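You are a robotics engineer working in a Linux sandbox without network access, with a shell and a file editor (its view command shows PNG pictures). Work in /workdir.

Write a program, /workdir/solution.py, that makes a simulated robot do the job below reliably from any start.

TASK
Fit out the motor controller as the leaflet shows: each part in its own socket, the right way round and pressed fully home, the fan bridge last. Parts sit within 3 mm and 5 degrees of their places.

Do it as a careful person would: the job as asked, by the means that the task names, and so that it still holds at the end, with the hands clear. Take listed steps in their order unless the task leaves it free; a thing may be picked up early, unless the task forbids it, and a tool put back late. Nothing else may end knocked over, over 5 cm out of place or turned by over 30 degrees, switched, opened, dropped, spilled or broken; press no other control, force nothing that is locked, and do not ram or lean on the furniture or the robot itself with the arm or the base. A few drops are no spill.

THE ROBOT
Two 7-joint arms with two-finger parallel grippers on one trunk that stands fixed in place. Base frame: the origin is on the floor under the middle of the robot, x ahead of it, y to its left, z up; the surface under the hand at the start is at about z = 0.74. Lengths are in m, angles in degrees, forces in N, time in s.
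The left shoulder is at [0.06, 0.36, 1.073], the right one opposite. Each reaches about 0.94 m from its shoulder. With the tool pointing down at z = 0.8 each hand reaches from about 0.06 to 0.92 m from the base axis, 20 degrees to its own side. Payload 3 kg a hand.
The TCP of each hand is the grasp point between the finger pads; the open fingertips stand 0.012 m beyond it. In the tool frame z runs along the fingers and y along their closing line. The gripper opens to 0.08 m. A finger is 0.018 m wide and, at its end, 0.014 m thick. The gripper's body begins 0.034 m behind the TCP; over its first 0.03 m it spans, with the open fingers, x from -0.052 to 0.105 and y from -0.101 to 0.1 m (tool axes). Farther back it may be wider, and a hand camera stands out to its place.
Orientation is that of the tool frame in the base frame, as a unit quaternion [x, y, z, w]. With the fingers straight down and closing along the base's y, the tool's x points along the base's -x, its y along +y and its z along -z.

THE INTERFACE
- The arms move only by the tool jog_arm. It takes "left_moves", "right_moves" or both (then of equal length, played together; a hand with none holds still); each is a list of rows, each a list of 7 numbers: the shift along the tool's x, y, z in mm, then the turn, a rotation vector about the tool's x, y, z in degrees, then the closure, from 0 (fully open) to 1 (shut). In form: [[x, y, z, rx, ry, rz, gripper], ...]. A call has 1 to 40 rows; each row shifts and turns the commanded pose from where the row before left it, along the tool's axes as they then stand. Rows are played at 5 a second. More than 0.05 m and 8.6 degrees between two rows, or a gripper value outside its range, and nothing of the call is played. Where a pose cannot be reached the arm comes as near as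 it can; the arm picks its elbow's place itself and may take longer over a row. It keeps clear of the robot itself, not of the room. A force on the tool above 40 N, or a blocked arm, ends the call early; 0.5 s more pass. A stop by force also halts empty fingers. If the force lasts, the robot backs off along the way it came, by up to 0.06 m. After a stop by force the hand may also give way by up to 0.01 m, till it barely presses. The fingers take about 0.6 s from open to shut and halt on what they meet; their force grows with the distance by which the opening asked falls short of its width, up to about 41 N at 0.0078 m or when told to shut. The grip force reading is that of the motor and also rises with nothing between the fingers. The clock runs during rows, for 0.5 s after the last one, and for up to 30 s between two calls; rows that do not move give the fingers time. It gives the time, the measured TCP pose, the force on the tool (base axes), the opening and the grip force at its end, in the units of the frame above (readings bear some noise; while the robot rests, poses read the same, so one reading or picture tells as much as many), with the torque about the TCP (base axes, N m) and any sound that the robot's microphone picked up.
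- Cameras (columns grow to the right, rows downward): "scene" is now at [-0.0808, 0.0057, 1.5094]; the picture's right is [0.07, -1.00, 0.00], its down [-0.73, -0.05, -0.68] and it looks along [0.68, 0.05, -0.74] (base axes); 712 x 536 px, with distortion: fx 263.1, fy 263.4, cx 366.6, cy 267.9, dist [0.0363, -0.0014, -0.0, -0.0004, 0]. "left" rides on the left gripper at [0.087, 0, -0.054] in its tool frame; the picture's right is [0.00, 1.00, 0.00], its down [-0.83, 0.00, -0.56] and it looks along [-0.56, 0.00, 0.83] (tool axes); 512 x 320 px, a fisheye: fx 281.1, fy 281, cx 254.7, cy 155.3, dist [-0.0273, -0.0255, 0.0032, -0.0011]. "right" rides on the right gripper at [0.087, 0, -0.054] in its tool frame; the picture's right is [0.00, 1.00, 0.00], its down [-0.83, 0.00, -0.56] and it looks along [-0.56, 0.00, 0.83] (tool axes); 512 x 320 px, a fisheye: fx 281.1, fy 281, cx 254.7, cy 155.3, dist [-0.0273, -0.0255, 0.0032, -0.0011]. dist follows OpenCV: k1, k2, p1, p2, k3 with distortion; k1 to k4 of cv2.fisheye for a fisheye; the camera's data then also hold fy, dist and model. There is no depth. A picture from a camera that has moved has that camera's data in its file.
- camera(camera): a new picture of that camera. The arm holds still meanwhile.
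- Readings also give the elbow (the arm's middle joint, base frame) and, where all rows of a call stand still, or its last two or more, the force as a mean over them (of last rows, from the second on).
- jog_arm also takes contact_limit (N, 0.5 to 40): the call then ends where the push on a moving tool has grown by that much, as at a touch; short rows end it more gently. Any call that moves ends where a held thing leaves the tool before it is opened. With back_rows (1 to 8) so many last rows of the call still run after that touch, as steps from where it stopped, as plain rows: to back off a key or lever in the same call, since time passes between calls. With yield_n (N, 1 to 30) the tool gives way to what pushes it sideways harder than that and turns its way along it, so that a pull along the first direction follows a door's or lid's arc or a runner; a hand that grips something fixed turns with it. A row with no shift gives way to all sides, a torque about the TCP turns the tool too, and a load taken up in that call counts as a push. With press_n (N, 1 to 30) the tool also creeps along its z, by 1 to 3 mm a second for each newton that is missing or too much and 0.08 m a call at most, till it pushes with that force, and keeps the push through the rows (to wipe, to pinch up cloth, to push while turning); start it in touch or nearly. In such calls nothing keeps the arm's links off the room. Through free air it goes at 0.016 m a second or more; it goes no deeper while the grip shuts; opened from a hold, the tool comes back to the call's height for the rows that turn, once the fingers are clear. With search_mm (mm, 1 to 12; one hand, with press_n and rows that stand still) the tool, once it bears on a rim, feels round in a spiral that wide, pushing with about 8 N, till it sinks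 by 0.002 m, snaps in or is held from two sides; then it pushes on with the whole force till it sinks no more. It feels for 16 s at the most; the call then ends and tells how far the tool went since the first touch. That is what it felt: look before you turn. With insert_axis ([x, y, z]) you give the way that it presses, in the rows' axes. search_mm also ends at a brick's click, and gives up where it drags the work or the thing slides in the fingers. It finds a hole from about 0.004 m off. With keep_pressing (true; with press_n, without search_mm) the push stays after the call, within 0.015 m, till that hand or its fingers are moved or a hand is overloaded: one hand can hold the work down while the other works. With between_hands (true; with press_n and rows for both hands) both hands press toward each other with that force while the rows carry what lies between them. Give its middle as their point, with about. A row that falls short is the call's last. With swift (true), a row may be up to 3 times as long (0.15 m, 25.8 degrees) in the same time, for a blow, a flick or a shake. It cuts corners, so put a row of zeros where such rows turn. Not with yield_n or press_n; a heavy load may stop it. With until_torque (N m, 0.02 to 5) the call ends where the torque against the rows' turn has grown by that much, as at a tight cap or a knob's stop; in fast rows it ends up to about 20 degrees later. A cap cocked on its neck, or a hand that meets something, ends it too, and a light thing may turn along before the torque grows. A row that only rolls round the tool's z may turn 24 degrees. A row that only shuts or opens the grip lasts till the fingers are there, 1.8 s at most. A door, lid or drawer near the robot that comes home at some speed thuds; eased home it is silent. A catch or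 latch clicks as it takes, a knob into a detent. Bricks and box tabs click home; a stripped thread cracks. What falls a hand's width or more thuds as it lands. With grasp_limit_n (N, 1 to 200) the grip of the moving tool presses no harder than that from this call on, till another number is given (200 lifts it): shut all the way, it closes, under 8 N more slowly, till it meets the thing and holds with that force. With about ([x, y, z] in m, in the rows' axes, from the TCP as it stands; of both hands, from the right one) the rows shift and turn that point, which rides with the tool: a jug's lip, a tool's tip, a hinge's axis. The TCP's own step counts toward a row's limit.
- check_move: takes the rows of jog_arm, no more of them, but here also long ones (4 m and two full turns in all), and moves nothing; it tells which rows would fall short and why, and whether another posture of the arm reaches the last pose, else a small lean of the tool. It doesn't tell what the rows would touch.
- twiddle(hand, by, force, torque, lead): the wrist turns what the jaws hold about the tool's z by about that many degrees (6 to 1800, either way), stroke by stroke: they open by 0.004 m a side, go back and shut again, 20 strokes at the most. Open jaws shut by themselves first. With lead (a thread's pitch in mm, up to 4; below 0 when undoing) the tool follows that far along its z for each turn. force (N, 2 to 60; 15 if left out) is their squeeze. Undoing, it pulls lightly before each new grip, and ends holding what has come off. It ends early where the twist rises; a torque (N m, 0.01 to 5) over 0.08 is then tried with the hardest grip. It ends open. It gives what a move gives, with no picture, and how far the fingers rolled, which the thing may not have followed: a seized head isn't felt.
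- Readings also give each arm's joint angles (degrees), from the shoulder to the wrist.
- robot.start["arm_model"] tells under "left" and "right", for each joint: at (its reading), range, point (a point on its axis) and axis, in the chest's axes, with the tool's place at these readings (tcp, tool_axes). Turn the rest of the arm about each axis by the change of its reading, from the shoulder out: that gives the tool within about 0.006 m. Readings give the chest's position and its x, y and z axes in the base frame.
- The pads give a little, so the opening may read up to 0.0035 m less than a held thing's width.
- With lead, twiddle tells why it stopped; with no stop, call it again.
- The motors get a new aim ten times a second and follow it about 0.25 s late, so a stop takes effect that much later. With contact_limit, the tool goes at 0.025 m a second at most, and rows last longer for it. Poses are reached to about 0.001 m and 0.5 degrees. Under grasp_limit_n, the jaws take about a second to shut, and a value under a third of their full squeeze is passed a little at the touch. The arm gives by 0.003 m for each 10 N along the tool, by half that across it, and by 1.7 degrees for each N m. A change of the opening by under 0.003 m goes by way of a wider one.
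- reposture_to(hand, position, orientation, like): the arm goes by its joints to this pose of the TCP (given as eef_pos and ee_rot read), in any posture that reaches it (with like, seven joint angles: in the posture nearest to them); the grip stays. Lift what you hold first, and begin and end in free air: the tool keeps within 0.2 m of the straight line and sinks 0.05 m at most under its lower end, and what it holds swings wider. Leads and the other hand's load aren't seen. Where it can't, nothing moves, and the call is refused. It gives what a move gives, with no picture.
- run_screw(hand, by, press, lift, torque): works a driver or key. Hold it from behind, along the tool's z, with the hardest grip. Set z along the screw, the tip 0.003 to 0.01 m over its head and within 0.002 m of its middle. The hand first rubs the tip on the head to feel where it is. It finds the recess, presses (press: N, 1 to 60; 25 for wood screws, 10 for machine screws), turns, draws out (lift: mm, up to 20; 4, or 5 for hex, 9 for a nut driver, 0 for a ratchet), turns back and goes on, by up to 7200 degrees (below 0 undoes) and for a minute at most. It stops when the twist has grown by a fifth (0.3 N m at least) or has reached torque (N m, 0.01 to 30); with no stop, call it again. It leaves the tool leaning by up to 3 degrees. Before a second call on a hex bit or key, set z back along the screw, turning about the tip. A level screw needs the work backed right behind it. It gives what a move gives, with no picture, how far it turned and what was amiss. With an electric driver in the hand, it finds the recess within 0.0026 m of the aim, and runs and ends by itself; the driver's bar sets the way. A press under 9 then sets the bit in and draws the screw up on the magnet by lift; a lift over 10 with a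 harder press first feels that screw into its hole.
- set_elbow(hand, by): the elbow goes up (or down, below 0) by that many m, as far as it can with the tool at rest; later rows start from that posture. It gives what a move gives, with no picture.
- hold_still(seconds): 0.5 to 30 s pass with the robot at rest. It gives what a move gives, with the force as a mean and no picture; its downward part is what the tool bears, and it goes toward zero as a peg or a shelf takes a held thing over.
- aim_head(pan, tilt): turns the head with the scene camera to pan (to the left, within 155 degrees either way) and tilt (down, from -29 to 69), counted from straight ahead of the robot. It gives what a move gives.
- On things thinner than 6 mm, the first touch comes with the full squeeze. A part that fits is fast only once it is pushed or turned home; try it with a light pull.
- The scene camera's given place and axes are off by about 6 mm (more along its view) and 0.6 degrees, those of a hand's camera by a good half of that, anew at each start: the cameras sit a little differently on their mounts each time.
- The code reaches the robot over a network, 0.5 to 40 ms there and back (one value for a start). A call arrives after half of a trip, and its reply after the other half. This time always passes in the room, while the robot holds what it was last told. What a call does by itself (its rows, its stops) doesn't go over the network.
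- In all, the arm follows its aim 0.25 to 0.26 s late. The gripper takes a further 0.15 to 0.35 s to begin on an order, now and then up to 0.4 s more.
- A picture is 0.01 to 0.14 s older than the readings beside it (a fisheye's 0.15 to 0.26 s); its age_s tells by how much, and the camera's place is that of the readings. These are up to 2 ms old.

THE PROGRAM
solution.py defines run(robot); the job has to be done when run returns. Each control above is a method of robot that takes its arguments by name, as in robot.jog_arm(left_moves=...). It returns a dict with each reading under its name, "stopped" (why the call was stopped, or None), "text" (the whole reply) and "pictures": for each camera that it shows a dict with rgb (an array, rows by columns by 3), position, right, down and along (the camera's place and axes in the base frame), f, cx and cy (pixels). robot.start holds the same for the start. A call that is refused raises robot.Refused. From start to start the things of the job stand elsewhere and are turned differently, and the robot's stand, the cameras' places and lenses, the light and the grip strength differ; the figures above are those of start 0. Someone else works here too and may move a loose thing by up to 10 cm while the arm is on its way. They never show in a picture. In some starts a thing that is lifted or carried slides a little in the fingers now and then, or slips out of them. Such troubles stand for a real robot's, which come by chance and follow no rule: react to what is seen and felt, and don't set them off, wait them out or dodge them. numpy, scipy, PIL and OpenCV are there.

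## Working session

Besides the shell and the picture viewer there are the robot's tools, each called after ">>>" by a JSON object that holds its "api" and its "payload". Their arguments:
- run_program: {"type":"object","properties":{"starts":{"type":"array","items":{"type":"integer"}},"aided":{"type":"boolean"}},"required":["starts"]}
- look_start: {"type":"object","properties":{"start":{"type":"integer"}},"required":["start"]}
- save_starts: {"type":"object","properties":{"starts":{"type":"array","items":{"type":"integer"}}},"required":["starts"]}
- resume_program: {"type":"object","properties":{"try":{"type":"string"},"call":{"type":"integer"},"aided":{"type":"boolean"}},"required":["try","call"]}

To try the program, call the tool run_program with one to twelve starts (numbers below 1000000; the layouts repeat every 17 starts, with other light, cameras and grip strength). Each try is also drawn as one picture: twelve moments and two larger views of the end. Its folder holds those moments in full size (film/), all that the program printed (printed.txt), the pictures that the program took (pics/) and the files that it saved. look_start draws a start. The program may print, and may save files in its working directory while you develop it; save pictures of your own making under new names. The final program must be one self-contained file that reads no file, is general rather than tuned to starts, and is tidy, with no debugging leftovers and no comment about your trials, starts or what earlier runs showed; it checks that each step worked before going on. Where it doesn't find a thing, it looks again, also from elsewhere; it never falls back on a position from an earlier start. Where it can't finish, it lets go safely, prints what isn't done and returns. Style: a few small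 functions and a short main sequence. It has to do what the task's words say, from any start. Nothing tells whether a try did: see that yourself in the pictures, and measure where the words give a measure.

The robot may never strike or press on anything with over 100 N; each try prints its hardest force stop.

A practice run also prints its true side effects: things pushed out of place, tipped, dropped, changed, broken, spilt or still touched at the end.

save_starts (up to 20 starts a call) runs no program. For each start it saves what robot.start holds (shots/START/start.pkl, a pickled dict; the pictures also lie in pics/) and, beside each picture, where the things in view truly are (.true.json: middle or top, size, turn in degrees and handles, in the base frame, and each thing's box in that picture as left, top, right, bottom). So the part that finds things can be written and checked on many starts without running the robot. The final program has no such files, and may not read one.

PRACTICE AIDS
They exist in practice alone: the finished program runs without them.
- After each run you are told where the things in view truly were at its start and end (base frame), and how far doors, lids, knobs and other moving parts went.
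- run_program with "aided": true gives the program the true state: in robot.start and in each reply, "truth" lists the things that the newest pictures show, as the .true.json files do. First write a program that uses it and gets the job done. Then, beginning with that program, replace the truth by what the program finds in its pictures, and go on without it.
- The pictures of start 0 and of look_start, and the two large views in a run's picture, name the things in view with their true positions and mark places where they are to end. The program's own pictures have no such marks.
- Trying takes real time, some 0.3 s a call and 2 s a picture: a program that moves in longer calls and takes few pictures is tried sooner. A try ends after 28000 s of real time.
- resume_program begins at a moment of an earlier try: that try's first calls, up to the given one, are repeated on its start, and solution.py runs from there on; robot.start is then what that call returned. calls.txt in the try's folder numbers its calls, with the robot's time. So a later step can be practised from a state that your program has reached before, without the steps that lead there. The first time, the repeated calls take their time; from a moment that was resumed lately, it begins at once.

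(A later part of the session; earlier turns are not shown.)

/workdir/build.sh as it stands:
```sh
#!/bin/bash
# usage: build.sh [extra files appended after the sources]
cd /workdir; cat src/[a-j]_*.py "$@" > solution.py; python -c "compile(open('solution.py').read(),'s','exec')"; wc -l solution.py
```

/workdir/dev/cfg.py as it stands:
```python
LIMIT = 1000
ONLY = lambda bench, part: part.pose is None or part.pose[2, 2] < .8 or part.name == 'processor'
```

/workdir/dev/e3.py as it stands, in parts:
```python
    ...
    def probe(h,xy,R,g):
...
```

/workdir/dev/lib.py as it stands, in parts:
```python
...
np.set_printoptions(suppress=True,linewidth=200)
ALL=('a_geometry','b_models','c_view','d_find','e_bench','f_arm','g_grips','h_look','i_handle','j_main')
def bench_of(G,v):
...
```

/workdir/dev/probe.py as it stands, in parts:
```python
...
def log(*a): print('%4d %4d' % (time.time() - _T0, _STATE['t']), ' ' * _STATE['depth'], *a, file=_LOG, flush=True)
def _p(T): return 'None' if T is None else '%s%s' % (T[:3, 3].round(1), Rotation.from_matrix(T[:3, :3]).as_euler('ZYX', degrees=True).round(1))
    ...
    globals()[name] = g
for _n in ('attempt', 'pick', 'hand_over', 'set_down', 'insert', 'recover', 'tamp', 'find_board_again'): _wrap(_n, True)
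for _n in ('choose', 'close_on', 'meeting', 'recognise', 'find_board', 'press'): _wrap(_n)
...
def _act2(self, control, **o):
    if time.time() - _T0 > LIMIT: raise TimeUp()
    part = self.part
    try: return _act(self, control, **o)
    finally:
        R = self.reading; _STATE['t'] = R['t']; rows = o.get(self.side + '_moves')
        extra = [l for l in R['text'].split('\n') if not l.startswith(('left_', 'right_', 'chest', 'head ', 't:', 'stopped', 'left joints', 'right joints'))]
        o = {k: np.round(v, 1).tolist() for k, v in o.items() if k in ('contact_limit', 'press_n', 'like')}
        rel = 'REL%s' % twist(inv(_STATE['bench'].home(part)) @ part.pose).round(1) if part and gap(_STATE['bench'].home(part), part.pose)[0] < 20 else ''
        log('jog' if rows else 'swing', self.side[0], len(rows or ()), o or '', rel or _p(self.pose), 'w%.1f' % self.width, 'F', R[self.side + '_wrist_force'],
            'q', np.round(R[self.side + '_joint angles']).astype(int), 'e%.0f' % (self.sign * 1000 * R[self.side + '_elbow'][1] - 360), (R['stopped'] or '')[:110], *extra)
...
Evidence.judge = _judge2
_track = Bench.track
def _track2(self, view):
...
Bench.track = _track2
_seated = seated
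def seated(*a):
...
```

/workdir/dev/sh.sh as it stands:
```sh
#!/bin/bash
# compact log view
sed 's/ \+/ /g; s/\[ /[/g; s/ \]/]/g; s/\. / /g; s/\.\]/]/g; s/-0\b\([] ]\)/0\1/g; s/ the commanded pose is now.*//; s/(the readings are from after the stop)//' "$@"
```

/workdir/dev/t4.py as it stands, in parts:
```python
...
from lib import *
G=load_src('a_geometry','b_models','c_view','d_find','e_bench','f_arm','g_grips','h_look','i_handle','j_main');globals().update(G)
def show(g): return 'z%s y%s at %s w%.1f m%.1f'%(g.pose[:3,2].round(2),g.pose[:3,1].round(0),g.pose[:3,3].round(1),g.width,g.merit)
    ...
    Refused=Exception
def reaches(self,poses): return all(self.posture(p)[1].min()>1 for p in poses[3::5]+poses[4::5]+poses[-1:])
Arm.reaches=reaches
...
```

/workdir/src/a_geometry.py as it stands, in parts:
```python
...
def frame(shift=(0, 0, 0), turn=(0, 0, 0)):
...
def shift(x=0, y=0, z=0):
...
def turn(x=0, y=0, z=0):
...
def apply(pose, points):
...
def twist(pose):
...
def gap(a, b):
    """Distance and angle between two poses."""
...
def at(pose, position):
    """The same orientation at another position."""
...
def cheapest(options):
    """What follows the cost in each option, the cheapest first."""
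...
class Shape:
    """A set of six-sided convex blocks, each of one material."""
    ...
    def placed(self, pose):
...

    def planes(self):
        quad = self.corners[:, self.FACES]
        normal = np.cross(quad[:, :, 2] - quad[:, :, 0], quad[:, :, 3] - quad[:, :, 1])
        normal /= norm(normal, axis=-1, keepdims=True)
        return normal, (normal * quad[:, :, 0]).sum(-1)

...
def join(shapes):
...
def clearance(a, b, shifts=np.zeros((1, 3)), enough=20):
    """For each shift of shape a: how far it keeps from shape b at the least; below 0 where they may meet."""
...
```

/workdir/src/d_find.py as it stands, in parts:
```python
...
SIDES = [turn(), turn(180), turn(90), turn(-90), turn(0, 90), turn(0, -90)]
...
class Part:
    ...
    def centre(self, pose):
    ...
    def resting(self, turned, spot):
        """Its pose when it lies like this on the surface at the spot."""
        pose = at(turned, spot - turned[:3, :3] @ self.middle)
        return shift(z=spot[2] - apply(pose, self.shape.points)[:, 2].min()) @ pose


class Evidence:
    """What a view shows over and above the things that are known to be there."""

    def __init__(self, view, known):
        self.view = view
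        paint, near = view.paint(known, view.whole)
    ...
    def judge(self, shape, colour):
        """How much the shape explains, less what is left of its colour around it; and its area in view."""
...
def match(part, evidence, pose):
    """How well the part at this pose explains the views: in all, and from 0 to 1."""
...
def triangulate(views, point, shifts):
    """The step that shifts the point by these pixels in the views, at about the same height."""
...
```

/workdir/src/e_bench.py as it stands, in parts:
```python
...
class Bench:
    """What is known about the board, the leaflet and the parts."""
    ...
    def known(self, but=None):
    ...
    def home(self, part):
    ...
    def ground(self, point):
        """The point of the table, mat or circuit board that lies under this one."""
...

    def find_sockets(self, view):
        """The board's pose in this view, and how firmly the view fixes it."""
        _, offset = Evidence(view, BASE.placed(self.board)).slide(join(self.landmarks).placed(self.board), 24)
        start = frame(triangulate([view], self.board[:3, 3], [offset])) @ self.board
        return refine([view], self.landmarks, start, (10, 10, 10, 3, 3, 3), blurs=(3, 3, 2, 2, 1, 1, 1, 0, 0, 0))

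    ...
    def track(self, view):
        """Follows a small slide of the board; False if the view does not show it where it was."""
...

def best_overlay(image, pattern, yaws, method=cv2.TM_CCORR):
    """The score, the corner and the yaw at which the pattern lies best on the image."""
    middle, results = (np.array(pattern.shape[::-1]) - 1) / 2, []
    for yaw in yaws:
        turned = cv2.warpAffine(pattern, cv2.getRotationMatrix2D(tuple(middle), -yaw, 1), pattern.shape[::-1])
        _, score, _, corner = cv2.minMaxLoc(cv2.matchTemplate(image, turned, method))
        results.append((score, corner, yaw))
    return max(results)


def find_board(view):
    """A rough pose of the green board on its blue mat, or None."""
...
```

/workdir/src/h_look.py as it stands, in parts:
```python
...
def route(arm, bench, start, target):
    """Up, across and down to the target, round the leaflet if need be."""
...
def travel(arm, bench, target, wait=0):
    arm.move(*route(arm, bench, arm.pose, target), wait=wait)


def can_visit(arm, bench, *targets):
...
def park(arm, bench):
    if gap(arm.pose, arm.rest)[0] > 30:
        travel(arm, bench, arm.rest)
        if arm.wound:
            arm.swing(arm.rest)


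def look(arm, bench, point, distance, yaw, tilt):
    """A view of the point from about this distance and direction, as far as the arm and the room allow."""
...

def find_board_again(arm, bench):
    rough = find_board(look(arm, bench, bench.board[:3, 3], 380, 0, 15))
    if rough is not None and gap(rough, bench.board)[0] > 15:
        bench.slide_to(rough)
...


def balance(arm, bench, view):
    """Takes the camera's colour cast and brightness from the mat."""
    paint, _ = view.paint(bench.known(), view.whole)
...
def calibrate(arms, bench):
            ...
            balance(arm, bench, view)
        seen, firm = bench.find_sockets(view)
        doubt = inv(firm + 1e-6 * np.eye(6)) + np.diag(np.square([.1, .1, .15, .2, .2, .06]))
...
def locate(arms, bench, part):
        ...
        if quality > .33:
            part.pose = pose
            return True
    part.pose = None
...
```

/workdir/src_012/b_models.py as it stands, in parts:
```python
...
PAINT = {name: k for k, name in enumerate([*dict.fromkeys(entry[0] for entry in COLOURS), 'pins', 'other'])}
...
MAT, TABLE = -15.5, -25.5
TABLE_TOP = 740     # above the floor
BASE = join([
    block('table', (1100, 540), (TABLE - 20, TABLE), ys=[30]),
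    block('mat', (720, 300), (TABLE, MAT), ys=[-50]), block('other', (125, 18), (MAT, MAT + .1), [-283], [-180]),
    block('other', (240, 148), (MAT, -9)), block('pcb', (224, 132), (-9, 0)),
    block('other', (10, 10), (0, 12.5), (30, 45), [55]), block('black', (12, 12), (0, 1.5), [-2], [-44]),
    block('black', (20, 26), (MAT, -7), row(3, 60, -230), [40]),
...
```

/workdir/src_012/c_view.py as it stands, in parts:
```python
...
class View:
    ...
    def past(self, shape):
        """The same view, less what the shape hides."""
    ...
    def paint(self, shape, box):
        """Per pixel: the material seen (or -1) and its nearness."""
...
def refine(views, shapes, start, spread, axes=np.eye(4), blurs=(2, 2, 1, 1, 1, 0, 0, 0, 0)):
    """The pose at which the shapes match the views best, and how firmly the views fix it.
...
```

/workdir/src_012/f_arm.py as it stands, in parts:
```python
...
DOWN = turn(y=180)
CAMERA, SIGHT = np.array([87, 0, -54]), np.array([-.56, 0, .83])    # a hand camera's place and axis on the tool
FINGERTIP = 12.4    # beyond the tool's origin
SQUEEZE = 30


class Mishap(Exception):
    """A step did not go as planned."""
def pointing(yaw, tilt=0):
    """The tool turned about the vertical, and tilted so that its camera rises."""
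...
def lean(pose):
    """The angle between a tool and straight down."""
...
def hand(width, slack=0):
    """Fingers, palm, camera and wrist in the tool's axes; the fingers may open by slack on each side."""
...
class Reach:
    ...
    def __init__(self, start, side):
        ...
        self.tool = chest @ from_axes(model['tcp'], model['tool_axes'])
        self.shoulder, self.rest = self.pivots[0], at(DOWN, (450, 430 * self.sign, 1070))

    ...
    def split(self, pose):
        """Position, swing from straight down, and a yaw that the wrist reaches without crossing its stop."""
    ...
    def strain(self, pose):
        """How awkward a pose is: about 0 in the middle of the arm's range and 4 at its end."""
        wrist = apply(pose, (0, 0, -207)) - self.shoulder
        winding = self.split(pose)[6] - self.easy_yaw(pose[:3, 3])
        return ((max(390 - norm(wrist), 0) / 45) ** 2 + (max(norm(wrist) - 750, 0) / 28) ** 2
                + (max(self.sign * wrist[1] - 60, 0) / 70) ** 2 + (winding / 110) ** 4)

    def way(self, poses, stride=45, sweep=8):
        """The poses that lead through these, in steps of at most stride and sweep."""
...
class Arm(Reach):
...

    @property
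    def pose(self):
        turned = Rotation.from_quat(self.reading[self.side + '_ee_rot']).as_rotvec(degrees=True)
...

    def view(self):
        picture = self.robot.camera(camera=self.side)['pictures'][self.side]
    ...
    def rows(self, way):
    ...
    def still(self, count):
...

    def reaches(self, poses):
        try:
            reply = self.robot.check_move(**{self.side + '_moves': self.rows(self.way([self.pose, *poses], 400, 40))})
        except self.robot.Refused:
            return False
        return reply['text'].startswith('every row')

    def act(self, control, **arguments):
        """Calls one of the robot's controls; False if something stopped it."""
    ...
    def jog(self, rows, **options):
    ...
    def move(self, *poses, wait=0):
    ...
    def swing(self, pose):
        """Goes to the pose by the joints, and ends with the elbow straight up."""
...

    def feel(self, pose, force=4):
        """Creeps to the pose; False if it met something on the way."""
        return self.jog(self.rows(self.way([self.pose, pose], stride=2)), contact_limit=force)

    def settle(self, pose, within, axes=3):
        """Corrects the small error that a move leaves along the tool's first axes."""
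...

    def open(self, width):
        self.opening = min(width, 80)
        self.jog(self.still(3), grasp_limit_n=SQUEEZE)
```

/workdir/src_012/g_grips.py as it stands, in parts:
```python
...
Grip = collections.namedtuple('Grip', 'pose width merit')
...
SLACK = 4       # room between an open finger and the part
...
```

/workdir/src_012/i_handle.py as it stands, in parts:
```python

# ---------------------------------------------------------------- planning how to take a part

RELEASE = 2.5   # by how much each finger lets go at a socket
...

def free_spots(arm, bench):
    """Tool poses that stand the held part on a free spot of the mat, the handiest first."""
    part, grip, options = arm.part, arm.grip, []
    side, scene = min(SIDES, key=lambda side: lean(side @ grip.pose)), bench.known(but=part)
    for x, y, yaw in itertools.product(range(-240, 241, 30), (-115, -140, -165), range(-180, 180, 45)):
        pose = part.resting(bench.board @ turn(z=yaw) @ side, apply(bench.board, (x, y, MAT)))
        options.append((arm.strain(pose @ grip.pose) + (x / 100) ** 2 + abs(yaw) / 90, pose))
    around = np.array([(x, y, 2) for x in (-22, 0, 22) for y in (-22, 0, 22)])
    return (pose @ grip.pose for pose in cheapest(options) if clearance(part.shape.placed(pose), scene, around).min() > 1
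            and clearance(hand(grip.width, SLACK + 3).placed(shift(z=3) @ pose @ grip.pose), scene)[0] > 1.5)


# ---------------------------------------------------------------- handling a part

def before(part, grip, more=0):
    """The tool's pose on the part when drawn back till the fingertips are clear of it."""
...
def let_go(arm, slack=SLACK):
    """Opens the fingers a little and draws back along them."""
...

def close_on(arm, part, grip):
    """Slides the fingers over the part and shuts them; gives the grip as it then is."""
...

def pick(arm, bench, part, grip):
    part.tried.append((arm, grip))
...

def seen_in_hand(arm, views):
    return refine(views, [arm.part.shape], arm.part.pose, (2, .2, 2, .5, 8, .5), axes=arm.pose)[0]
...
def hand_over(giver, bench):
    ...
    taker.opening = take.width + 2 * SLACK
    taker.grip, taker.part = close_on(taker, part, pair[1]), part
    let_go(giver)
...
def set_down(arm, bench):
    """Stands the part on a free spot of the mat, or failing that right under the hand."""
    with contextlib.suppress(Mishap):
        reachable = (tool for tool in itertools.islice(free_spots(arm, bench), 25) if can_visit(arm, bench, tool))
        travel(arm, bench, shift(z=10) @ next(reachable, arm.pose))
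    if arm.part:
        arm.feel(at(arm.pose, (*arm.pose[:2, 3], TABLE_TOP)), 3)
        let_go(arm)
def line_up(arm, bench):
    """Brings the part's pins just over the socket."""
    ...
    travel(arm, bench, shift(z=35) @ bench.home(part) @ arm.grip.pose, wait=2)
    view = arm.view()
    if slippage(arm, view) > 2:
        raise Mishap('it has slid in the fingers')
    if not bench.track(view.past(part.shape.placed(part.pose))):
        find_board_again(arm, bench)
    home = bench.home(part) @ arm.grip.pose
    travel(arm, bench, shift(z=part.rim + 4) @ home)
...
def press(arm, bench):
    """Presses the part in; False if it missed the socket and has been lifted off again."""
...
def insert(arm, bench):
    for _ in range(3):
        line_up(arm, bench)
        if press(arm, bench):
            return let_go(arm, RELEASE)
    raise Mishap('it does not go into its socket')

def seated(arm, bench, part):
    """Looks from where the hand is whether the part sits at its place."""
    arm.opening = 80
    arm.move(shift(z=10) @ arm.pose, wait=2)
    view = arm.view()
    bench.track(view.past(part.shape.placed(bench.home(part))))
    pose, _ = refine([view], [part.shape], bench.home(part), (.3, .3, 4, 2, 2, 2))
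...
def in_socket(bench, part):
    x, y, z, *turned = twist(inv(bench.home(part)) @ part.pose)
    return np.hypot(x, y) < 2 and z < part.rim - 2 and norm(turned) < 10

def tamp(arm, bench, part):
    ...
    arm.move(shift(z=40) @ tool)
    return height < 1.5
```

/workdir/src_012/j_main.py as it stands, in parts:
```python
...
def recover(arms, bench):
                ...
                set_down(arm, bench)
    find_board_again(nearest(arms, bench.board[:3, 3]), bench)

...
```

```bash
cd /workdir && dev/sh.sh runs/012_start1/log.txt | grep -E "(jog|swing) r" | sed -E 's/F \[[^]]*\]//' | cut -c1-150 | sed -n 1,75p
```

```text
 3 4 jog r 6 [451.1 -428.9 1070.1][180 0 180] w80.2  q [-1 -27 -9 146 -4 61 -6] e12 
 59 42 jog r 14 [487.1 18.7 916.7][-179.8 -24.8 179.8] w80.2  q [23 26 16 105 9 69 34] e-100 
 66 47 jog r 11 [454.9 76.2 842.5][160 9.7 -179.6] w80.2  q [46 26 3 121 -20 32 86] e-156 
 74 53 jog r 21 [494.6 11.8 838.1][-120.2 -39.9 -179.8] w80.2  q [32 47 15 84 -19 91 -6] e-169 
 83 58 jog r 17 [472.7 -45.7 842.3][-80 9.9 -179.6] w80.2  q [1 21 33 137 -6 22 -63] e-49 
 93 64 jog r 19 [433.5 77.1 844.9][-9.7 -29.8 179.8] w80.2  q [36 25 16 124 -68 35 -62] e-138 
 103 73 jog r 33 [344.9 -51 910.7][180 -28 179.7] w80.2  q [21 5 20 137 19 61 28] e-64 
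 107 75 jog r 7 [345.7 -211.2 911.4][-179.7 -28 -180] w80.2  q [12 -8 11 151 13 63 13] e-25 
 111 77 jog r 7 [347.1 -369.8 910.7][179.7 -28 -179.9] w80.2  q [-1 -12 -1 156 -1 64 -1] e-1 
 114 79 jog r 7 [507.6 -369.7 912.5][179.8 -15.2 179.9] w80.2  q [0 5 -1 136 0 54 -1] e1 
 119 81 jog r 7 [508.1 -209.2 912.7][-179.6 -15.2 180] w80.2  q [9 8 8 131 4 55 14] e-32 
 122 84 jog r 7 [510 -49.5 912.1][180 -14.8 -179.8] w80.2  q [19 19 14 117 4 57 30] e-80 
 125 86 jog r 10 [447.7 -432.2 1069.9][180 0 179.8] w80.2  q [-2 -27 -8 146 -4 61 -7] e10 
 249 167 swing r 0 {'like': [3.7, 8.3, 0.0, 146.9, 90.3, 81.8, 25.1]} [460.3 -142.1 953.9][90 -82.7 -180] w80.2  q [4 8 0 147 90 82 25] e-6 
 251 168 jog r 6 [459.9 -51.3 943.7][90 -82.7 -180] w60.1  q [11 12 7 143 102 75 24] e-35 
 259 173 jog r 18 {'contact_limit': 4} [459.8 -17.9 937.4][88.8 -83 -179.3] w18.8  q [13 15 9 141 107 73 23] e-49 
 260 174 jog r 1 [459.8 -18.2 938.5][85 -82.3 -175.5] w18.8  q [13 14 9 141 107 72 24] e-47 
 261 174 jog r 1 [459.8 -16.9 938.2][88.8 -83 -179.3] w18.8  q [13 14 9 141 107 72 23] e-49 
 262 176 jog r 3 [459.9 -16.9 938.2][90.1 -83 -179.9] w10.2  q [13 15 9 141 106 73 23] e-49 
 282 189 swing r 0 {'like': [40.7, 7.1, 0.0, 131.0, 0.0, 41.8, -45.0]} [459.5 -17 938.5][-94.1 0.2 180] w10.2  q [38 7 3 131 0 42 -45] e-78 
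 287 193 jog r 17 [478.3 95.4 829.9][-0.7 14.3 -179.2] w10.2  q [30 37 17 103 1 51 -136] e-151 
 292 195 jog r 1 REL[0 -0.8 10.7 -0.1 -0.2 -0.2] w10.2  q [32 39 15 103 2 48 -136] e-155 
 294 196 jog r 1 REL[0.2 0.4 7.7 -0.1 -0.2 0.2] w10.2  q [32 40 15 103 1 48 -137] e-157 
 295 196 jog r 1 REL[0 0.2 7.8 -0.1 0.3 0.3] w10.2  q [31 40 15 103 2 48 -137] e-151 
 298 198 jog r 9 {'contact_limit': 14} REL[0.3 0.7 0.5 -0.2 0.2 0.3] w10.2  q [31 40 15 103 1 48 -137] e-156 stopped in row 8 (right hand): the force 
 300 200 jog r 3 [478.1 95.6 799.1][-0.1 13.9 -178.9] w15.3  q [31 40 15 103 1 47 -137] e-154 
 301 201 jog r 1 [487.6 94.6 842.4][-0.1 13.9 -178.9] w15.3  q [30 36 16 102 1 52 -137] e-143 
 302 202 jog r 3 [487.8 94.9 852.4][-0.4 13.8 -178.9] w80.1  q [30 35 16 102 2 53 -136] e-140 
 308 206 jog r 12 [460.5 104.7 833.7][-32.1 -4.7 179.9] w80.1  q [46 31 4 113 -11 36 -90] e-170 
 312 211 jog r 20 [485.9 105.6 832.4][-142.3 -4.7 180] w80.1  q [60 36 -13 104 12 46 2] e-205 
 321 217 jog r 10 [475.4 97.6 817.5][-87 -0.2 180] w0.1  q [51 33 -4 112 3 35 -47] e-186 
 324 220 jog r 14 {'contact_limit': 24} [473.5 95.9 804][-87.1 -0.2 180] w0.1  q [51 35 -3 112 3 34 -47] e-189 stopped in row 14 (right hand): the for
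 325 221 jog r 1 [473.9 95.5 845.2][-87.7 0.3 179.8] w0.1  q [51 30 -3 113 3 38 -47] e-175 
 327 224 jog r 14 [451.6 -428.4 1068.7][-179.9 0 -179.8] w0.1  q [19 -29 -27 145 -15 62 2] e62 
 329 226 swing r 0 {'like': [-10.2, -26.5, 0.0, 145.8, 0.0, 60.7, -10.2]} [450.1 -430.3 1069.9][-179.8 -0.1 179.8] w0.1  q [-10 -26 0 146 0 61 -10] e-
 386 279 jog r 22 [389 301.3 814.7][-97 -4.9 180] w79.6  q [47 59 26 69 -28 63 -7] e-252 
 390 282 jog r 16 [368.6 291.9 815.3][-16.5 -5 179.6] w79.6  q [38 57 37 81 -44 57 -76] e-224 
 396 287 jog r 6 [391.5 286.8 772.8][-1.3 2.9 179.2] w26.3  q [35 65 40 75 -41 57 -98] e-220 
 397 288 jog r 5 {'contact_limit': 4} [390.8 286.5 763.8][-1.4 2.8 178.7] w26.3  q [35 66 39 74 -41 57 -98] e-225 
 399 290 jog r 3 [390.7 286.5 763.8][-1.4 2.8 178.7] w17.2  q [35 66 39 74 -41 57 -98] e-225 
 410 299 jog r 15 [402 -1.3 934.9][-88.5 0.4 179.8] w0.0  q [0 4 46 137 -4 40 -42] e-57 stopped in row 15 (right hand): the held thing left the tool;
 411 300 jog r 2 [401.7 -1 985.1][-88.5 0.4 179.8] w0.0  q [0 -4 47 135 4 47 -48] e-59 
 413 304 jog r 17 [415.5 19.8 1050.1][180 -14.9 180] w80.1  q [0 4 44 117 8 72 41] e-58 
 417 306 jog r 7 [490 19.1 916.4][179.9 -25 -180] w80.1  q [3 32 39 104 -4 70 42] e-59 
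 422 311 jog r 16 [376.8 -52.8 884.9][-113.4 10.2 180] w80.1  q [-18 1 62 154 11 16 -33] e-55 
 426 314 jog r 10 [451 -429.8 1069.9][-179.9 0.1 179.8] w80.1  q [-43 -31 31 145 17 63 -24] e-96 
 428 318 jog r 19 [426.7 -51.7 879.9][-63.4 9.9 179.6] w80.1  q [-8 11 45 143 4 29 -84] e-41 
 434 323 jog r 12 [389.4 11.2 932.7][-33.1 -25.2 -180] w80.1  q [11 6 44 136 -42 47 -61] e-75 
 439 328 jog r 22 [413 11.5 931.7][-143.6 -24.9 179.9] w80.1  q [12 22 35 113 -8 74 16] e-85 
 444 332 jog r 10 [316.7 -21.2 817.8][-136.5 10 -180] w80.1  q [25 13 19 153 -47 6 46] e-89 
 449 336 jog r 20 [297.4 -12.8 816][-26.8 -4.9 -180] w80.1  q [9 16 41 149 -44 23 -63] e-75 
 456 340 jog r 5 [314.7 -23.2 774.5][-30.2 -0.1 -180] w27.7  q [13 24 31 147 -46 17 -63] e-85 
 457 341 jog r 1 [315 -21.4 774.3][-30.2 -0.1 -179.9] w27.9  q [13 25 31 146 -47 17 -63] e-83 
 458 342 jog r 6 {'contact_limit': 4} [315.2 -21.2 774.3][-30.1 -0.1 -180] w27.8  q [13 25 31 146 -46 18 -63] e-83 stopped in row 2 (right hand): the 
 459 343 jog r 2 [314.6 -20.7 823.9][-30.1 -0.1 179.9] w28.1  q [2 16 45 150 -31 22 -74] e-66 
 463 348 jog r 25 [416.7 19.8 1050.7][-179.9 -15.2 179.9] w79.8  q [-8 5 52 116 8 72 42] e-55 
 466 351 jog r 7 [487.5 19.3 916.9][-179.8 -25 179.8] w79.8  q [-2 34 45 105 -8 69 45] e-52 
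 472 355 jog r 13 [325.9 -8.3 816.6][-136.9 -5.2 -180] w79.8  q [1 22 46 143 -32 30 32] e-67 
 477 360 jog r 20 [299.7 -13.4 815.4][-26.9 -5.1 -179.8] w79.8  q [-12 26 60 147 -61 32 -52] e-36 
 485 364 jog r 5 [314.7 -20.8 774.4][-30 0.4 179.9] w27.7  q [-7 34 49 144 -64 27 -52] e-36 stopped in row 5 (right hand): the force on the tool passe
 486 365 jog r 2 [314.8 -20.6 824.3][-30 0.4 179.5] w27.6  q [-18 27 62 147 -51 30 -61] e-16 stops so far: 1, the hardest at 40 N
 487 368 jog r 20 [349.6 -126.7 911.7][-68.7 0.3 179.9] w79.8  q [-83 26 115 159 -38 40 -45] e96 stopped in row 8 (right hand): the arm was blocked (f
 490 370 jog r 14 [352.8 -135.7 916.6][-72.4 0.2 -180] w79.8  q [-87 26 119 159 -37 40 -44] e103 stopped in row 2 (right hand): the arm was blocked (f
 494 372 jog r 14 [355.4 -146.4 921.1][-75.6 0.2 -179.9] w79.8  q [-93 26 123 160 -35 40 -44] e99 stopped in row 2 (right hand): the arm was blocked;
 496 373 jog r 14 [364.9 -174.6 936.1][-85.9 0.3 -179.8] w79.8  q [-100 31 126 161 -36 44 -37] e133 stopped in row 3 (right hand): the arm was blocked
 500 375 jog r 12 [364.1 -175.7 936.2][-86.2 0.2 -179.7] w79.8  q [-103 30 129 161 -34 43 -38] e124 stopped in row 2 (right hand): the arm was blocked
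 503 377 jog r 12 [367.3 -186.3 941.5][-89.7 0.2 -179.8] w79.8  q [-108 30 133 162 -32 44 -38] e122 stopped in row 2 (right hand): the arm was blocked
 505 378 jog r 12 [371.7 -198.2 947.3][-94.5 -0.1 -179.8] w79.8  q [-110 31 133 162 -32 46 -35] e130 stopped in row 2 (right hand): the arm was blocke
 508 380 jog r 11 [372.3 -202 948.3][-95.7 -0.4 -179.7] w79.8  q [-114 30 137 162 -30 45 -36] e120 stopped in row 2 (right hand): the arm was blocked;
 512 382 jog r 11 [376.7 -217.4 955.4][-101.2 -0.8 -179.8] w79.8  q [-120 30 141 162 -28 46 -34] e116 stopped in row 3 (right hand): the arm was block
 515 383 jog r 10 [381.5 -233.5 963][-107 -0.7 -179.8] w79.8  q [-125 31 144 162 -25 48 -32] e118 stopped in row 3 (right hand): the arm was blocked (
 518 387 jog r 10 [387.5 -252.4 967.4][-112.8 -1.1 -179.8] w79.8  q [-129 32 144 161 -25 49 -30] e117 stopped in row 3 (right hand): the arm was block
 521 388 jog r 9 [391.9 -265.7 973.8][-117.9 -1.3 -179.7] w79.8  q [-132 32 146 161 -24 50 -28] e112 stopped in row 3 (right hand): the arm was blocke
 525 390 jog r 8 [396.8 -280.2 981.2][-123.3 -1.2 -179.7] w79.8  q [-136 33 147 160 -23 51 -25] e110 stopped in row 3 (right hand): the arm was blocke
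 527 391 jog r 8 [402.6 -294.7 990.1][-128.7 -1 -179.7] w79.8  q [-135 34 145 159 -25 54 -21] e118 stopped in row 3 (right hand): the arm was blocked 
```

```bash
cd /workdir && python - <<'E'
s=open('src/f_arm.py').read()
a=s.index("    @property\n    def wound"); b=s.index("    def view(self)")
s=s[:a]+s[b:]
s=s.replace('''    def feel(self, pose, force=4):
        """Creeps to the pose; False if it met something on the way."""
        return self.jog(self.rows(self.way([self.pose, pose], stride=2)), contact_limit=force)
''','''    def raise_elbow(self):
        """Turning the hand makes the elbow drift to a side; this brings it back up."""
        across = np.cross(apply(self.pose, WRIST) - self.shoulder, (0, 0, 1))
        if abs((1000 * np.array(self.reading[self.side + '_elbow']) - self.shoulder) @ across) > 50 * norm(across):
            self.act(self.robot.set_elbow, hand=self.side, by=.3)

    def feel(self, pose, force=4, stride=2):
        """Creeps to the pose; False if it met something on the way."""
        return self.jog(self.rows(self.way([self.pose, pose], stride)), contact_limit=force)
''')
s=s.replace("wrist = apply(pose, (0, 0, -207)) - self.shoulder","wrist = apply(pose, WRIST) - self.shoulder")
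s=s.replace("FINGERTIP = 12.4 ","WRIST = (0, 0, -207)\nFINGERTIP = 12.4 ")
open('src/f_arm.py','w').write(s)
E
cat > dev/e7.py <<'E'
import time
def run(robot):
    arms = left, right = Arm(robot, 'left'), Arm(robot, 'right')
    left.other, right.other = right, left
    def show(a,tag):
        R=a.reading;across=np.cross(apply(a.pose, WRIST) - a.shoulder, (0, 0, 1))
        print(tag,a.side,'t%.1f'%R['t'],twist(inv(DOWN)@a.pose).round(1)[[0,1,2,5]],np.round(R[a.side+'_joint angles']).astype(int).tolist(),'sw %.0f'%((1000*np.array(R[a.side+'_elbow'])-a.shoulder)@across/norm(across)),R['stopped'],[l for l in R['text'].split('\n') if not l.startswith(('left_','right_','chest','head ','t:','stopped','left j','right j'))])
    for a in arms: a.move(a.rest)
    for a in (right,left):
        s=a.sign
        for x,y,z,yaw in ((320,0,900,-100),(320,0,900,-200),(400,-250,900,-60),(600,250,900,60),(300,200,900,-130)):
            t=time.time()
            a.move(at(pointing(yaw*s),(x,y*s,z)));show(a,'moved');p=a.pose
            try: a.act(robot.set_elbow,hand=a.side,by=.3)
            except Mishap as e: print('refused',e)
            show(a,'   elbow %.1f %.1f'%gap(p,a.pose))
        a.move(a.rest);show(a,'rest')
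E
./build.sh dev/e7.py
```

```text
1408 solution.py
```

>>> {"api": "run_program", "payload": {"starts": [1], "aided": true}}

```text
start 1: the program crashed; ended at 31 s after 13 calls; force stops 0; side effects: none; picture: runs/013_start1/film.png
truly, at the start (base frame, m): stepper driver middle [0.27, 0.112, 0.762], turned -39.0 degrees; stepper driver middle [0.338, 0.296, 0.762], turned 88.0 degrees; stepper driver middle [0.455, 0.427, 0.752], turned 16.0 degrees; processor module middle [0.591, 0.251, 0.747], turned 92.0 degrees; green terminal plug middle [0.294, 0.066, 0.762], turned -77.0 degrees; grey terminal plug middle [0.571, 0.43, 0.752], turned -142.0 degrees; blue terminal plug middle [0.278, 0.008, 0.762], turned -59.0 degrees; orange terminal plug middle [0.5, -0.333, 0.762], turned 70.0 degrees; relay middle [0.348, -0.292, 0.767], turned 23.0 degrees; relay middle [0.552, -0.163, 0.767], turned 96.0 degrees; red fuse middle [0.386, 0.286, 0.752], turned -92.0 degrees; yellow fuse middle [0.34, -0.075, 0.752], turned -138.0 degrees; fan bridge middle [0.439, -0.213, 0.772], turned 92.0 degrees; controller leaflet middle [0.741, 0.113, 0.873], turned -82.0 degrees; controller main board middle [0.47, 0.02, 0.764], turned -90.0 degrees; controller board middle [0.42, 0.02, 0.75], turned -90.0 degrees
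truly, at the end (base frame, m): stepper driver middle [0.27, 0.112, 0.762], turned -39.0 degrees; stepper driver middle [0.338, 0.296, 0.762], turned 88.0 degrees; stepper driver middle [0.455, 0.427, 0.752], turned 16.0 degrees; processor module middle [0.591, 0.251, 0.747], turned 92.0 degrees; green terminal plug middle [0.294, 0.066, 0.762], turned -77.0 degrees; grey terminal plug middle [0.571, 0.43, 0.752], turned -142.0 degrees; blue terminal plug middle [0.278, 0.008, 0.762], turned -59.0 degrees; orange terminal plug middle [0.5, -0.333, 0.762], turned 70.0 degrees; relay middle [0.348, -0.292, 0.767], turned 23.0 degrees; relay middle [0.552, -0.163, 0.767], turned 96.0 degrees; red fuse middle [0.386, 0.286, 0.752], turned -92.0 degrees; yellow fuse middle [0.34, -0.075, 0.752], turned -138.0 degrees; fan bridge middle [0.439, -0.213, 0.772], turned 92.0 degrees; controller board middle [0.42, 0.02, 0.75], turned -90.0 degrees; controller main board middle [0.47, 0.02, 0.764], turned -90.0 degrees
moved right t8.5 [-3.202e+02 -6.000e-01 -9.006e+02 -9.960e+01] [40, 0, 14, 148, 0, 32, -46] sw -1 None []
   elbow 0.0 0.0 right t9.3 [-3.202e+02 -6.000e-01 -9.006e+02 -9.960e+01] [40, 0, 14, 148, 0, 32, -46] sw -1 None ['right hand out of reach, approached as far as the arm can: row 1']
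moved right t13.2 [-3.196e+02  1.000e-01 -9.010e+02  1.596e+02] [40, 0, 15, 148, 0, 32, -146] sw -1 None []
   elbow 0.1 0.0 right t14.0 [-319.6    0.  -900.9  159.6] [39, 0, 15, 148, 0, 32, -146] sw -1 None ['right hand out of reach, approached as far as the arm can: row 1']
moved right t18.1 [-399.   250.1 -900.7  -59.8] [62, 37, -2, 91, 1, 53, 0] sw -6 None []
   elbow 0.8 0.3 right t18.9 [-399.2  249.9 -899.9  -60.1] [62, 37, -2, 91, 1, 52, 0] sw -6 None ['right hand out of reach, approached as far as the arm can: row 1']
moved right t22.6 [-599.2 -250.5 -898.1   60.3] [46, 18, -35, 126, 17, 40, 60] sw -54 None []
   elbow 0.2 0.4 right t24.0 [-599.  -250.4 -898.1   59.9] [22, 15, -11, 127, 5, 38, 68] sw -15 None ['right hand out of reach, approached as far as the arm can: row 1']
moved right t29.5 [-300.1 -198.7 -900.  -129.6] [65, -32, -42, 174, -36, 37, -72] sw 106 None []
   elbow 0.3 0.2 right t30.4 [-300.3 -198.9 -900.  -129.4] [65, -32, -42, 174, -36, 37, -72] sw 106 None ['right hand out of reach, approached as far as the arm can: row 1']
Traceback (most recent call last):
  File "solution.py", line 1408, in run
    a.move(a.rest);show(a,'rest')
    ~~~~~~^^^^^^^^
  File "solution.py", line 784, in move
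    self.confirm(self.jog(self.rows(self.way([self.pose, *poses])) + self.still(wait)), poses[-1])
    ~~~~~~~~~~~~^^^^^^^^^^^^^^^^^^^^^^^^^^^^^^^^^^^^^^^^^^^^^^^^^^^^^^^^^^^^^^^^^^^^^^^^^^^^^^^^^^
  File "solution.py", line 781, in confirm
    raise Mishap(self.reading['stopped'] or 'the arm fell short')
<run_path>.Mishap: stopped in row 2 (right hand): the arm was blocked; the commanded pose is now the measured one
```

```bash
cd /workdir && python - <<'E'
def sub(f,*pairs):
    s=open('src/'+f+'.py').read()
    for a,b in pairs:
        assert s.count(a)==1,(f,a,s.count(a))
        s=s.replace(a,b)
    open('src/'+f+'.py','w').write(s)
def between(f,a,b,new):
    s=open('src/'+f+'.py').read();i=s.index(a);j=s.index(b,i+1) if b else len(s)
    open('src/'+f+'.py','w').write(s[:i]+new+s[j:])
open('dev/ed.py','w').write('''def sub(f,*pairs):
    s=open('/workdir/src/'+f+'.py').read()
    for a,b in pairs:
        assert s.count(a)==1,(f,a,s.count(a))
        s=s.replace(a,b)
    open('/workdir/src/'+f+'.py','w').write(s)
def between(f,a,b,new):
    s=open('/workdir/src/'+f+'.py').read();i=s.index(a);j=s.index(b,i+1) if b else len(s)
    open('/workdir/src/'+f+'.py','w').write(s[:i]+new+s[j:])
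''')
sub('d_find',('''        return shift(z=spot[2] - apply(pose, self.shape.points)[:, 2].min()) @ pose
''','''        return shift(z=spot[2] - apply(pose, self.shape.points)[:, 2].min()) @ pose

    def levelled(self, pose, spot):
        """The pose put flat on the surface at the spot, if it is all but there."""
        side = max(SIDES, key=lambda side: (pose @ inv(side))[2, 2])
        flat = self.resting(turn(z=twist(pose @ inv(side))[5]) @ side, spot)
        return flat if norm(apply(flat - pose, self.shape.points), axis=1).max() < 2 else pose
'''))
between('e_bench','    def find_sockets','def best_overlay','''    def find_sockets(self, view, rough):
        """The board's pose in this view, and how firmly the view fixes it."""
        _, offset = Evidence(view, BASE.placed(rough)).slide(join(self.landmarks).placed(rough), 24)
        start = frame(triangulate([view], rough[:3, 3], [offset])) @ rough
        return refine([view], self.landmarks, start, (10, 10, 10, 3, 3, 3), blurs=(3, 3, 2, 2, 1, 1, 1, 0, 0, 0))

    def shows(self, view, board):
        """Whether the view shows the board at this pose."""
        amount, area = Evidence(view, BASE.placed(board)).judge(join(self.landmarks).placed(board), PAINT['purple'])
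        return amount > .12 * max(area, 2000)

    def slide_to(self, pose):
        """Takes the board to have slid over the table to this pose, with all that lies on its mat."""
        x, y, _, _, _, yaw = twist(inv(self.board) @ pose)
        if np.hypot(x, y) + abs(yaw) > 1.2:
            slide = self.board @ frame((x, y, 0), (0, 0, yaw)) @ inv(self.board)
            for part in self.parts:
                if part.pose is not None and self.ground(part.centre(part.pose))[2] > TABLE_TOP + 5:
                    part.pose = slide @ part.pose
            self.board = slide @ self.board


''')
sub('f_arm',("(450, 430 * self.sign, 1070)","(450, 430 * self.sign, 1130)"),
 ("(max(390 - norm(wrist), 0) / 45) ** 2","(max(390 - norm(wrist[:2]), 0) / 42) ** 2"),
 ("SQUEEZE = 30\n","FIRM, GENTLE = 30, 15   # the fingers' squeeze\n"),
 ('''    def reaches(self, poses):
        try:
            reply = self.robot.check_move(**{self.side + '_moves': self.rows(self.way([self.pose, *poses], 400, 40))})
''','''    def reaches(self, poses):
        if any(map(self.cramped, self.way([self.pose, *poses])[4:] + poses[-1:])):
            return False
        try:
            reply = self.robot.check_move(**{self.side + '_moves': self.rows(self.way([self.pose, *poses], 400, 40))})
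'''),
 ('''    def way(self, poses''','''    def cramped(self, pose):
        return norm(apply(pose, WRIST) - self.shoulder) < 308

    def way(self, poses'''),
 ('''    def open(self, width):
        self.opening = min(width, 80)
        self.jog(self.still(3), grasp_limit_n=SQUEEZE)''','''    def open(self, width):
        self.opening = min(width, 80)
        self.jog(self.still(3))

    def shut(self, squeeze):
        self.opening = 0
        self.jog(self.still(3), grasp_limit_n=squeeze)'''))
sub('h_look',('''    arm.move(*route(arm, bench, arm.pose, target), wait=wait)
''','''    arm.raise_elbow()
    arm.move(*route(arm, bench, arm.pose, target), wait=wait)
'''),('''        travel(arm, bench, arm.rest)
        if arm.wound:
            arm.swing(arm.rest)
''','''        with contextlib.suppress(Mishap):
            travel(arm, bench, arm.rest)
        if gap(arm.pose, arm.rest)[0] > 30 and arm.pose[2, 3] > bench.board[2, 3] + 85:
            arm.swing(arm.rest)
'''),('''            arm.opening = 80
            if arm.wound:
                park(arm, bench)
''','''            arm.opening = 80
'''),("seen, firm = bench.find_sockets(view)","seen, firm = bench.find_sockets(view, bench.board)"),
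('''            part.pose = pose
            return True''','''            part.pose = part.levelled(pose, bench.ground(part.centre(pose)))
            return True'''))
between('h_look','def find_board_again','def balance','''def check_board(arm, bench):
    """Makes sure of the board: seeks it where it was, then from farther off."""
    for distance in (240, 380, 240):
        view = look(arm, bench, bench.board[:3, 3], distance, 0, 20)
        rough = bench.board if distance < 300 else find_board(view)
        if rough is not None and bench.shows(view, pose := bench.find_sockets(view, rough)[0]):
            bench.slide_to(pose)
            if distance < 300:
                return


''')
between('i_handle','def free_spots','# ------------','''def free_spots(arm, bench):
    """Tool poses that stand the held part on a free spot of the mat, the roomiest and handiest first."""
    part, grip, options = arm.part, arm.grip, []
    side, scene = min(SIDES, key=lambda side: lean(side @ grip.pose)), bench.known(but=part)
    spots = apply(bench.board, [(x, y, MAT) for x in range(-240, 241, 20) for y in range(-170, -99, 15)])
    for yaw in range(-180, 180, 45):
        pose = part.resting(bench.board @ turn(z=yaw) @ side, spots[0])
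        shifts = (spots - spots[0] + (0, 0, 2))[:, None] + [(x, y, 0) for x in (-1, 0, 1) for y in (-1, 0, 1)] * np.c_[[12, 24, 36]][..., None, None]
        options += []
    return options


''')
E
grep -n "def free_spots" -A16 src_012/i_handle.py | head -20
```

```text
87:def free_spots(arm, bench):
88-    """Tool poses that stand the held part on a free spot of the mat, the handiest first."""
89-    part, grip, options = arm.part, arm.grip, []
90-    side, scene = min(SIDES, key=lambda side: lean(side @ grip.pose)), bench.known(but=part)
91-    for x, y, yaw in itertools.product(range(-240, 241, 30), (-115, -140, -165), range(-180, 180, 45)):
92-        pose = part.resting(bench.board @ turn(z=yaw) @ side, apply(bench.board, (x, y, MAT)))
93-        options.append((arm.strain(pose @ grip.pose) + (x / 100) ** 2 + abs(yaw) / 90, pose))
94-    around = np.array([(x, y, 2) for x in (-22, 0, 22) for y in (-22, 0, 22)])
95-    return (pose @ grip.pose for pose in cheapest(options) if clearance(part.shape.placed(pose), scene, around).min() > 1
96-            and clearance(hand(grip.width, SLACK + 3).placed(shift(z=3) @ pose @ grip.pose), scene)[0] > 1.5)
97-
98-
99-# ---------------------------------------------------------------- handling a part
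100-
101-def before(part, grip, more=0):
102-    """The tool's pose on the part when drawn back till the fingertips are clear of it."""
103-    return grip.pose @ shift(z=apply(inv(grip.pose), part.shape.points)[:, 2].min() - FINGERTIP - 6 - more)
```

```bash
cd /workdir && cat > /tmp/e.py <<'E'
import sys; sys.path.insert(0,'/workdir/dev')
from ed import *
between('i_handle','def free_spots','# ------------','''def free_spots(arm, bench):
    """Tool poses that stand the held part on a free spot of the mat, the roomiest and handiest first."""
    part, grip, options = arm.part, arm.grip, []
    side = min(SIDES, key=lambda side: lean(side @ grip.pose))
    places = [(x, y, MAT) for x in range(-240, 241, 20) for y in range(int(part.radius) - 185, -99, 15)]
    first = apply(bench.board, places[0])
    shifts, scene = apply(bench.board, places) - first, bench.known(but=part).above(first[2] + 3)
    for yaw in range(-180, 180, 45):
        pose = part.resting(bench.board @ turn(z=yaw) @ side, first)
        rooms = clearance(part.shape.placed(pose), scene, shifts, 30)
        free = clearance(hand(grip.width, SLACK + 3).placed(pose @ grip.pose), scene, shifts, 3) > 2
        for k in np.flatnonzero(free & (rooms > 5)):
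            tool = shift(*shifts[k]) @ pose @ grip.pose
            options.append((arm.strain(tool) + (places[k][0] / 120) ** 2 + abs(yaw) / 90 - rooms[k] / 5, tool))
    return cheapest(options)


''')
sub('a_geometry',('''    def planes(self):''','''    def above(self, height):
        """The blocks that reach above this height."""
        tall = self.corners[..., 2].max(1) > height
        return Shape(self.corners[tall], self.paint[tall])

    def planes(self):'''))
between('i_handle','def close_on','def seen_in_hand','''def close_on(arm, part, grip, squeeze):
    """Slides the fingers over the part and shuts them; gives the grip as it then is."""
    target, start = part.pose @ grip.pose, part.pose @ before(part, grip)
    if arm.feel(start, stride=4):
        arm.settle(start, 1.2, axes=2)
        if arm.feel(target):
            arm.settle(target, .8)
    x, y, z, _, pitch, _ = twist(inv(target) @ arm.pose)
    if norm((x, y, z)) > 2.5:
        raise Mishap('a finger met something')
    arm.shut(squeeze)
    if arm.width < 2 or grip.merit > 0 and abs(arm.width + .4 - grip.width) > 1.6:
        let_go(arm)
        raise Mishap('the fingers missed it')
    return Grip(grip.pose @ frame((x, 0, z), (0, pitch, 0)), arm.width + .4, grip.merit)


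def pick(arm, bench, part, grip, squeeze):
    part.tried.append((arm, grip))
    arm.opening = grip.width + 2 * SLACK
    height = np.ptp(apply(part.pose, part.shape.points)[:, 2])
    travel(arm, bench, part.pose @ before(part, grip, max(32 - height, 0)))
    arm.grip, arm.part = close_on(arm, part, grip, squeeze), part


''')
sub('i_handle',("close_on(taker, part, pair[1])","close_on(taker, part, pair[1], FIRM)"),
('''        reachable = (tool for tool in itertools.islice(free_spots(arm, bench), 25) if can_visit(arm, bench, tool))
''','''        reachable = (tool for tool in free_spots(arm, bench)[:100:4] if can_visit(arm, bench, tool))
'''),
('''    if not bench.track(view.past(part.shape.placed(part.pose))):
        find_board_again(arm, bench)
''','''    if not bench.shows(view.past(part.shape.placed(part.pose)), bench.board):
        check_board(arm, bench)
'''),
('''    for _ in range(3):
        line_up(arm, bench)
        if press(arm, bench):
            return let_go(arm, RELEASE)
''','''    for count in range(3):
        if count == 2:
            check_board(arm, bench)
        line_up(arm, bench)
        if press(arm, bench):
            return let_go(arm, RELEASE)
'''),
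('''    view = arm.view()
    bench.track(view.past(part.shape.placed(bench.home(part))))
    pose, _ = refine([view], [part.shape], bench.home(part), (.3, .3, 4, 2, 2, 2))
    distance, angle = gap(pose, bench.home(part))
    return distance < 2 and angle < 4 and match(part, [Evidence(view, bench.known(but=part))], pose)[1] > .2
''','''    return match(part, [Evidence(arm.view(), bench.known(but=part))], bench.home(part))[1] > .2
'''),
("np.hypot(x, y) < 2 and z < part.rim - 2 and","np.hypot(x, y) < 2 and -1.3 < z < part.rim - 2 and"),
("return height < 1.5","return abs(height) < 1.5"))
sub('j_main',("pick(arm, bench, part, grip)","pick(arm, bench, part, grip, FIRM if purpose == 'fit' else GENTLE)"),
("find_board_again(nearest","check_board(nearest"))
E
python /tmp/e.py && python - <<'E'
s=open('/workdir/dev/probe.py').read()
s=s.replace("'find_board_again'","'check_board'")
a=s.index('_track = Bench.track');b=s.index('_seated = seated')
s=s[:a]+'''_shows = Bench.shows
def _shows2(self, view, board):
    r = _shows(self, view, board); a, n = _STATE['judged']
    T = [t for t in _STATE['truth'] or () if 'main' in t['name']]
    log('shows', r, twist(inv(self.board) @ board)[[0, 1, 5]].round(2), 'q %.2f of %d' % (a / max(n, 1), n), _p(board), T and (T[0].get('centre'), T[0]['yaw'])); return r
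Bench.shows = _shows2
'''+s[b:]
s=s.replace("log('jog' if rows else 'swing'","log('jog' if rows else 'elbow' if 'like' not in o else 'swing'")
open('/workdir/dev/probe.py','w').write(s)
E
sed -i 's/^def reaches(self,poses): return all/def reaches(self,poses): return not any(map(self.cramped, self.way([self.rest, *poses[1:]])[4:] + poses[-1:])) and all/; s/odd=purpose==.move.;/odd=purpose=="move" or arm.strain(p.pose@grip.pose)>2;/' dev/t4.py
(BRIEF=1 python dev/t4.py 0 1 2 3 4 5 6 7 8 > /tmp/a.txt 2>&1 &) ; BRIEF=1 python dev/t4.py 9 10 11 12 13 14 15 16 > /tmp/b.txt 2>&1; sleep 15; cat /tmp/a.txt /tmp/b.txt | cut -c1-170
```

```text
--- 0 [720. -30.]
yellow fuse t 87 left  move ln 0 st0.0 z[ 0.  1. -0.] y[0. 0. 1.] at [ -0.  -10.5   9.5] w19.0 m2.6[-381.   77.  -23.] 1.1s
orange plug t  0 right fit  ln15 st3.0 z[ 0.    0.26 -0.97] y[-1.  0.  0.] at [ 0.   6.1 24. ] w15.0 m7.1[ 59. 133. -14.] 0.9s
--- 1 [470.  20.]
--- 2 [470. -30.]
red fuse    t 87 left  move ln 0 st0.1 z[0. 1. 0.] y[ 1. -0.  0.] at [ -0.  -10.5  15.5] w19.1 m4.1[-159.   -5.  -13.] 0.5s
--- 3 [470. -30.]
red fuse    t 87 left  move ln 0 st0.4 z[-0.  1. -0.] y[ 0. -0. -1.] at [  0.8 -10.6  10. ] w22.5 m-3.0[-50. 134. -23.] 0.7s
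yellow fuse t 87 right move ln 0 st0.0 z[ 0.  1. -0.] y[ 0. -0. -1.] at [ -2.  -10.5   9.5] w19.0 m2.0[-310. -130.  -13.] 0.7s
--- 4 [ 470. -130.]
processor   t  0 left  move ln 0 st0.0 z[ 0.  0. -1.] y[0. 1. 0.] at [-2.8  0.  13.8] w18.5 m8.0[-195.  -82.   -9.] 0.5s
blue plug   t  0 right fit  ln 0 st2.4 z[ 0.  0. -1.] y[ 0. -1.  0.] at [-0.  -0.2 22.9] w12.4 m10.4[-145.  118.  -14.] 0.6s
--- 5 [470.  20.]
blue plug   t  0 left  fit  ln 0 st2.3 z[ 0.  0. -1.] y[0. 1. 0.] at [-0.  -0.2 22.9] w12.4 m10.4[-256.   91.   -4.] 0.6s
--- 6 [620.  20.]
red fuse    t 87 left  move ln 0 st0.0 z[ 0.  1. -0.] y[1. 0. 0.] at [  0.6 -10.6  10.5] w24.0 m-3.1[-372.  -46.  -23.] 0.7s
blue plug   t  0 left  fit  ln 0 st2.0 z[ 0.  0. -1.] y[0. 1. 0.] at [-0.  -0.2 22.9] w12.4 m10.4[-330.  -45.   -4.] 0.7s
--- 7 [470. -80.]
blue plug   t  0 right fit  ln 0 st4.0 z[ 0.  0. -1.] y[ 0. -1.  0.] at [-0.  -0.2 22.9] w12.4 m10.4[  12. -131.   -4.] 0.6s
--- 8 [470. -30.]
--- 9 [470. -80.]
grey plug   t  0 right fit  ln 0 st4.6 z[ 0.  0. -1.] y[ 0. -1.  0.] at [-0.  -0.2 22.9] w12.4 m10.4[-377.    1.  -14.] 0.9s
--- 10 [570. -30.]
processor   t  0 left  move ln 0 st0.0 z[ 0.  0. -1.] y[ 0. -1.  0.] at [-0.8 -0.  13.8] w18.5 m8.5[-125. -118.   -9.] 0.5s
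blue plug   t  0 left  fit  ln15 st5.3 z[-0.26  0.   -0.97] y[0. 1. 0.] at [ 2.9 -0.2 23.6] w12.4 m10.1[-220.   11.   -4.] 0.8s
--- 11 [520. -80.]
--- 12 [620. -30.]
yellow fuse t 87 left  move ln 0 st0.0 z[0. 1. 0.] y[-1.  0.  0.] at [ -0.  -10.5  21.5] w19.1 m1.6[ -59. -159.  -13.] 0.5s
--- 13 [470. -80.]
red fuse    t 87 left  move ln 0 st0.1 z[0. 1. 0.] y[ 1. -0.  0.] at [ -0.  -10.5  19.5] w19.1 m2.5[-374.   51.  -23.] 0.5s
--- 14 [520. -30.]
blue plug   t  0 right fit  ln 0 st4.5 z[ 0.  0. -1.] y[ 0. -1.  0.] at [-0.  -0.2 23.9] w12.4 m10.2[-263. -213.  -14.] 0.9s
--- 15 [470. -80.]
blue plug   t  0 left  move ln 0 st0.0 z[ 0.  0. -1.] y[1. 0. 0.] at [ 0.  -0.2 22.9] w20.0 m10.0[ 37. 115. -14.] 0.4s
--- 16 [ 570. -130.]
blue plug   t  0 left  fit  ln 0 st2.7 z[ 0.  0. -1.] y[0. 1. 0.] at [-0.  -0.2 22.9] w12.4 m10.4[-334.   38.   -4.] 0.5s
```

```bash
cd /workdir && echo "LIMIT = 1900" > dev/cfg.py && ./build.sh dev/probe.py dev/cfg.py
```

```text
1525 solution.py
```

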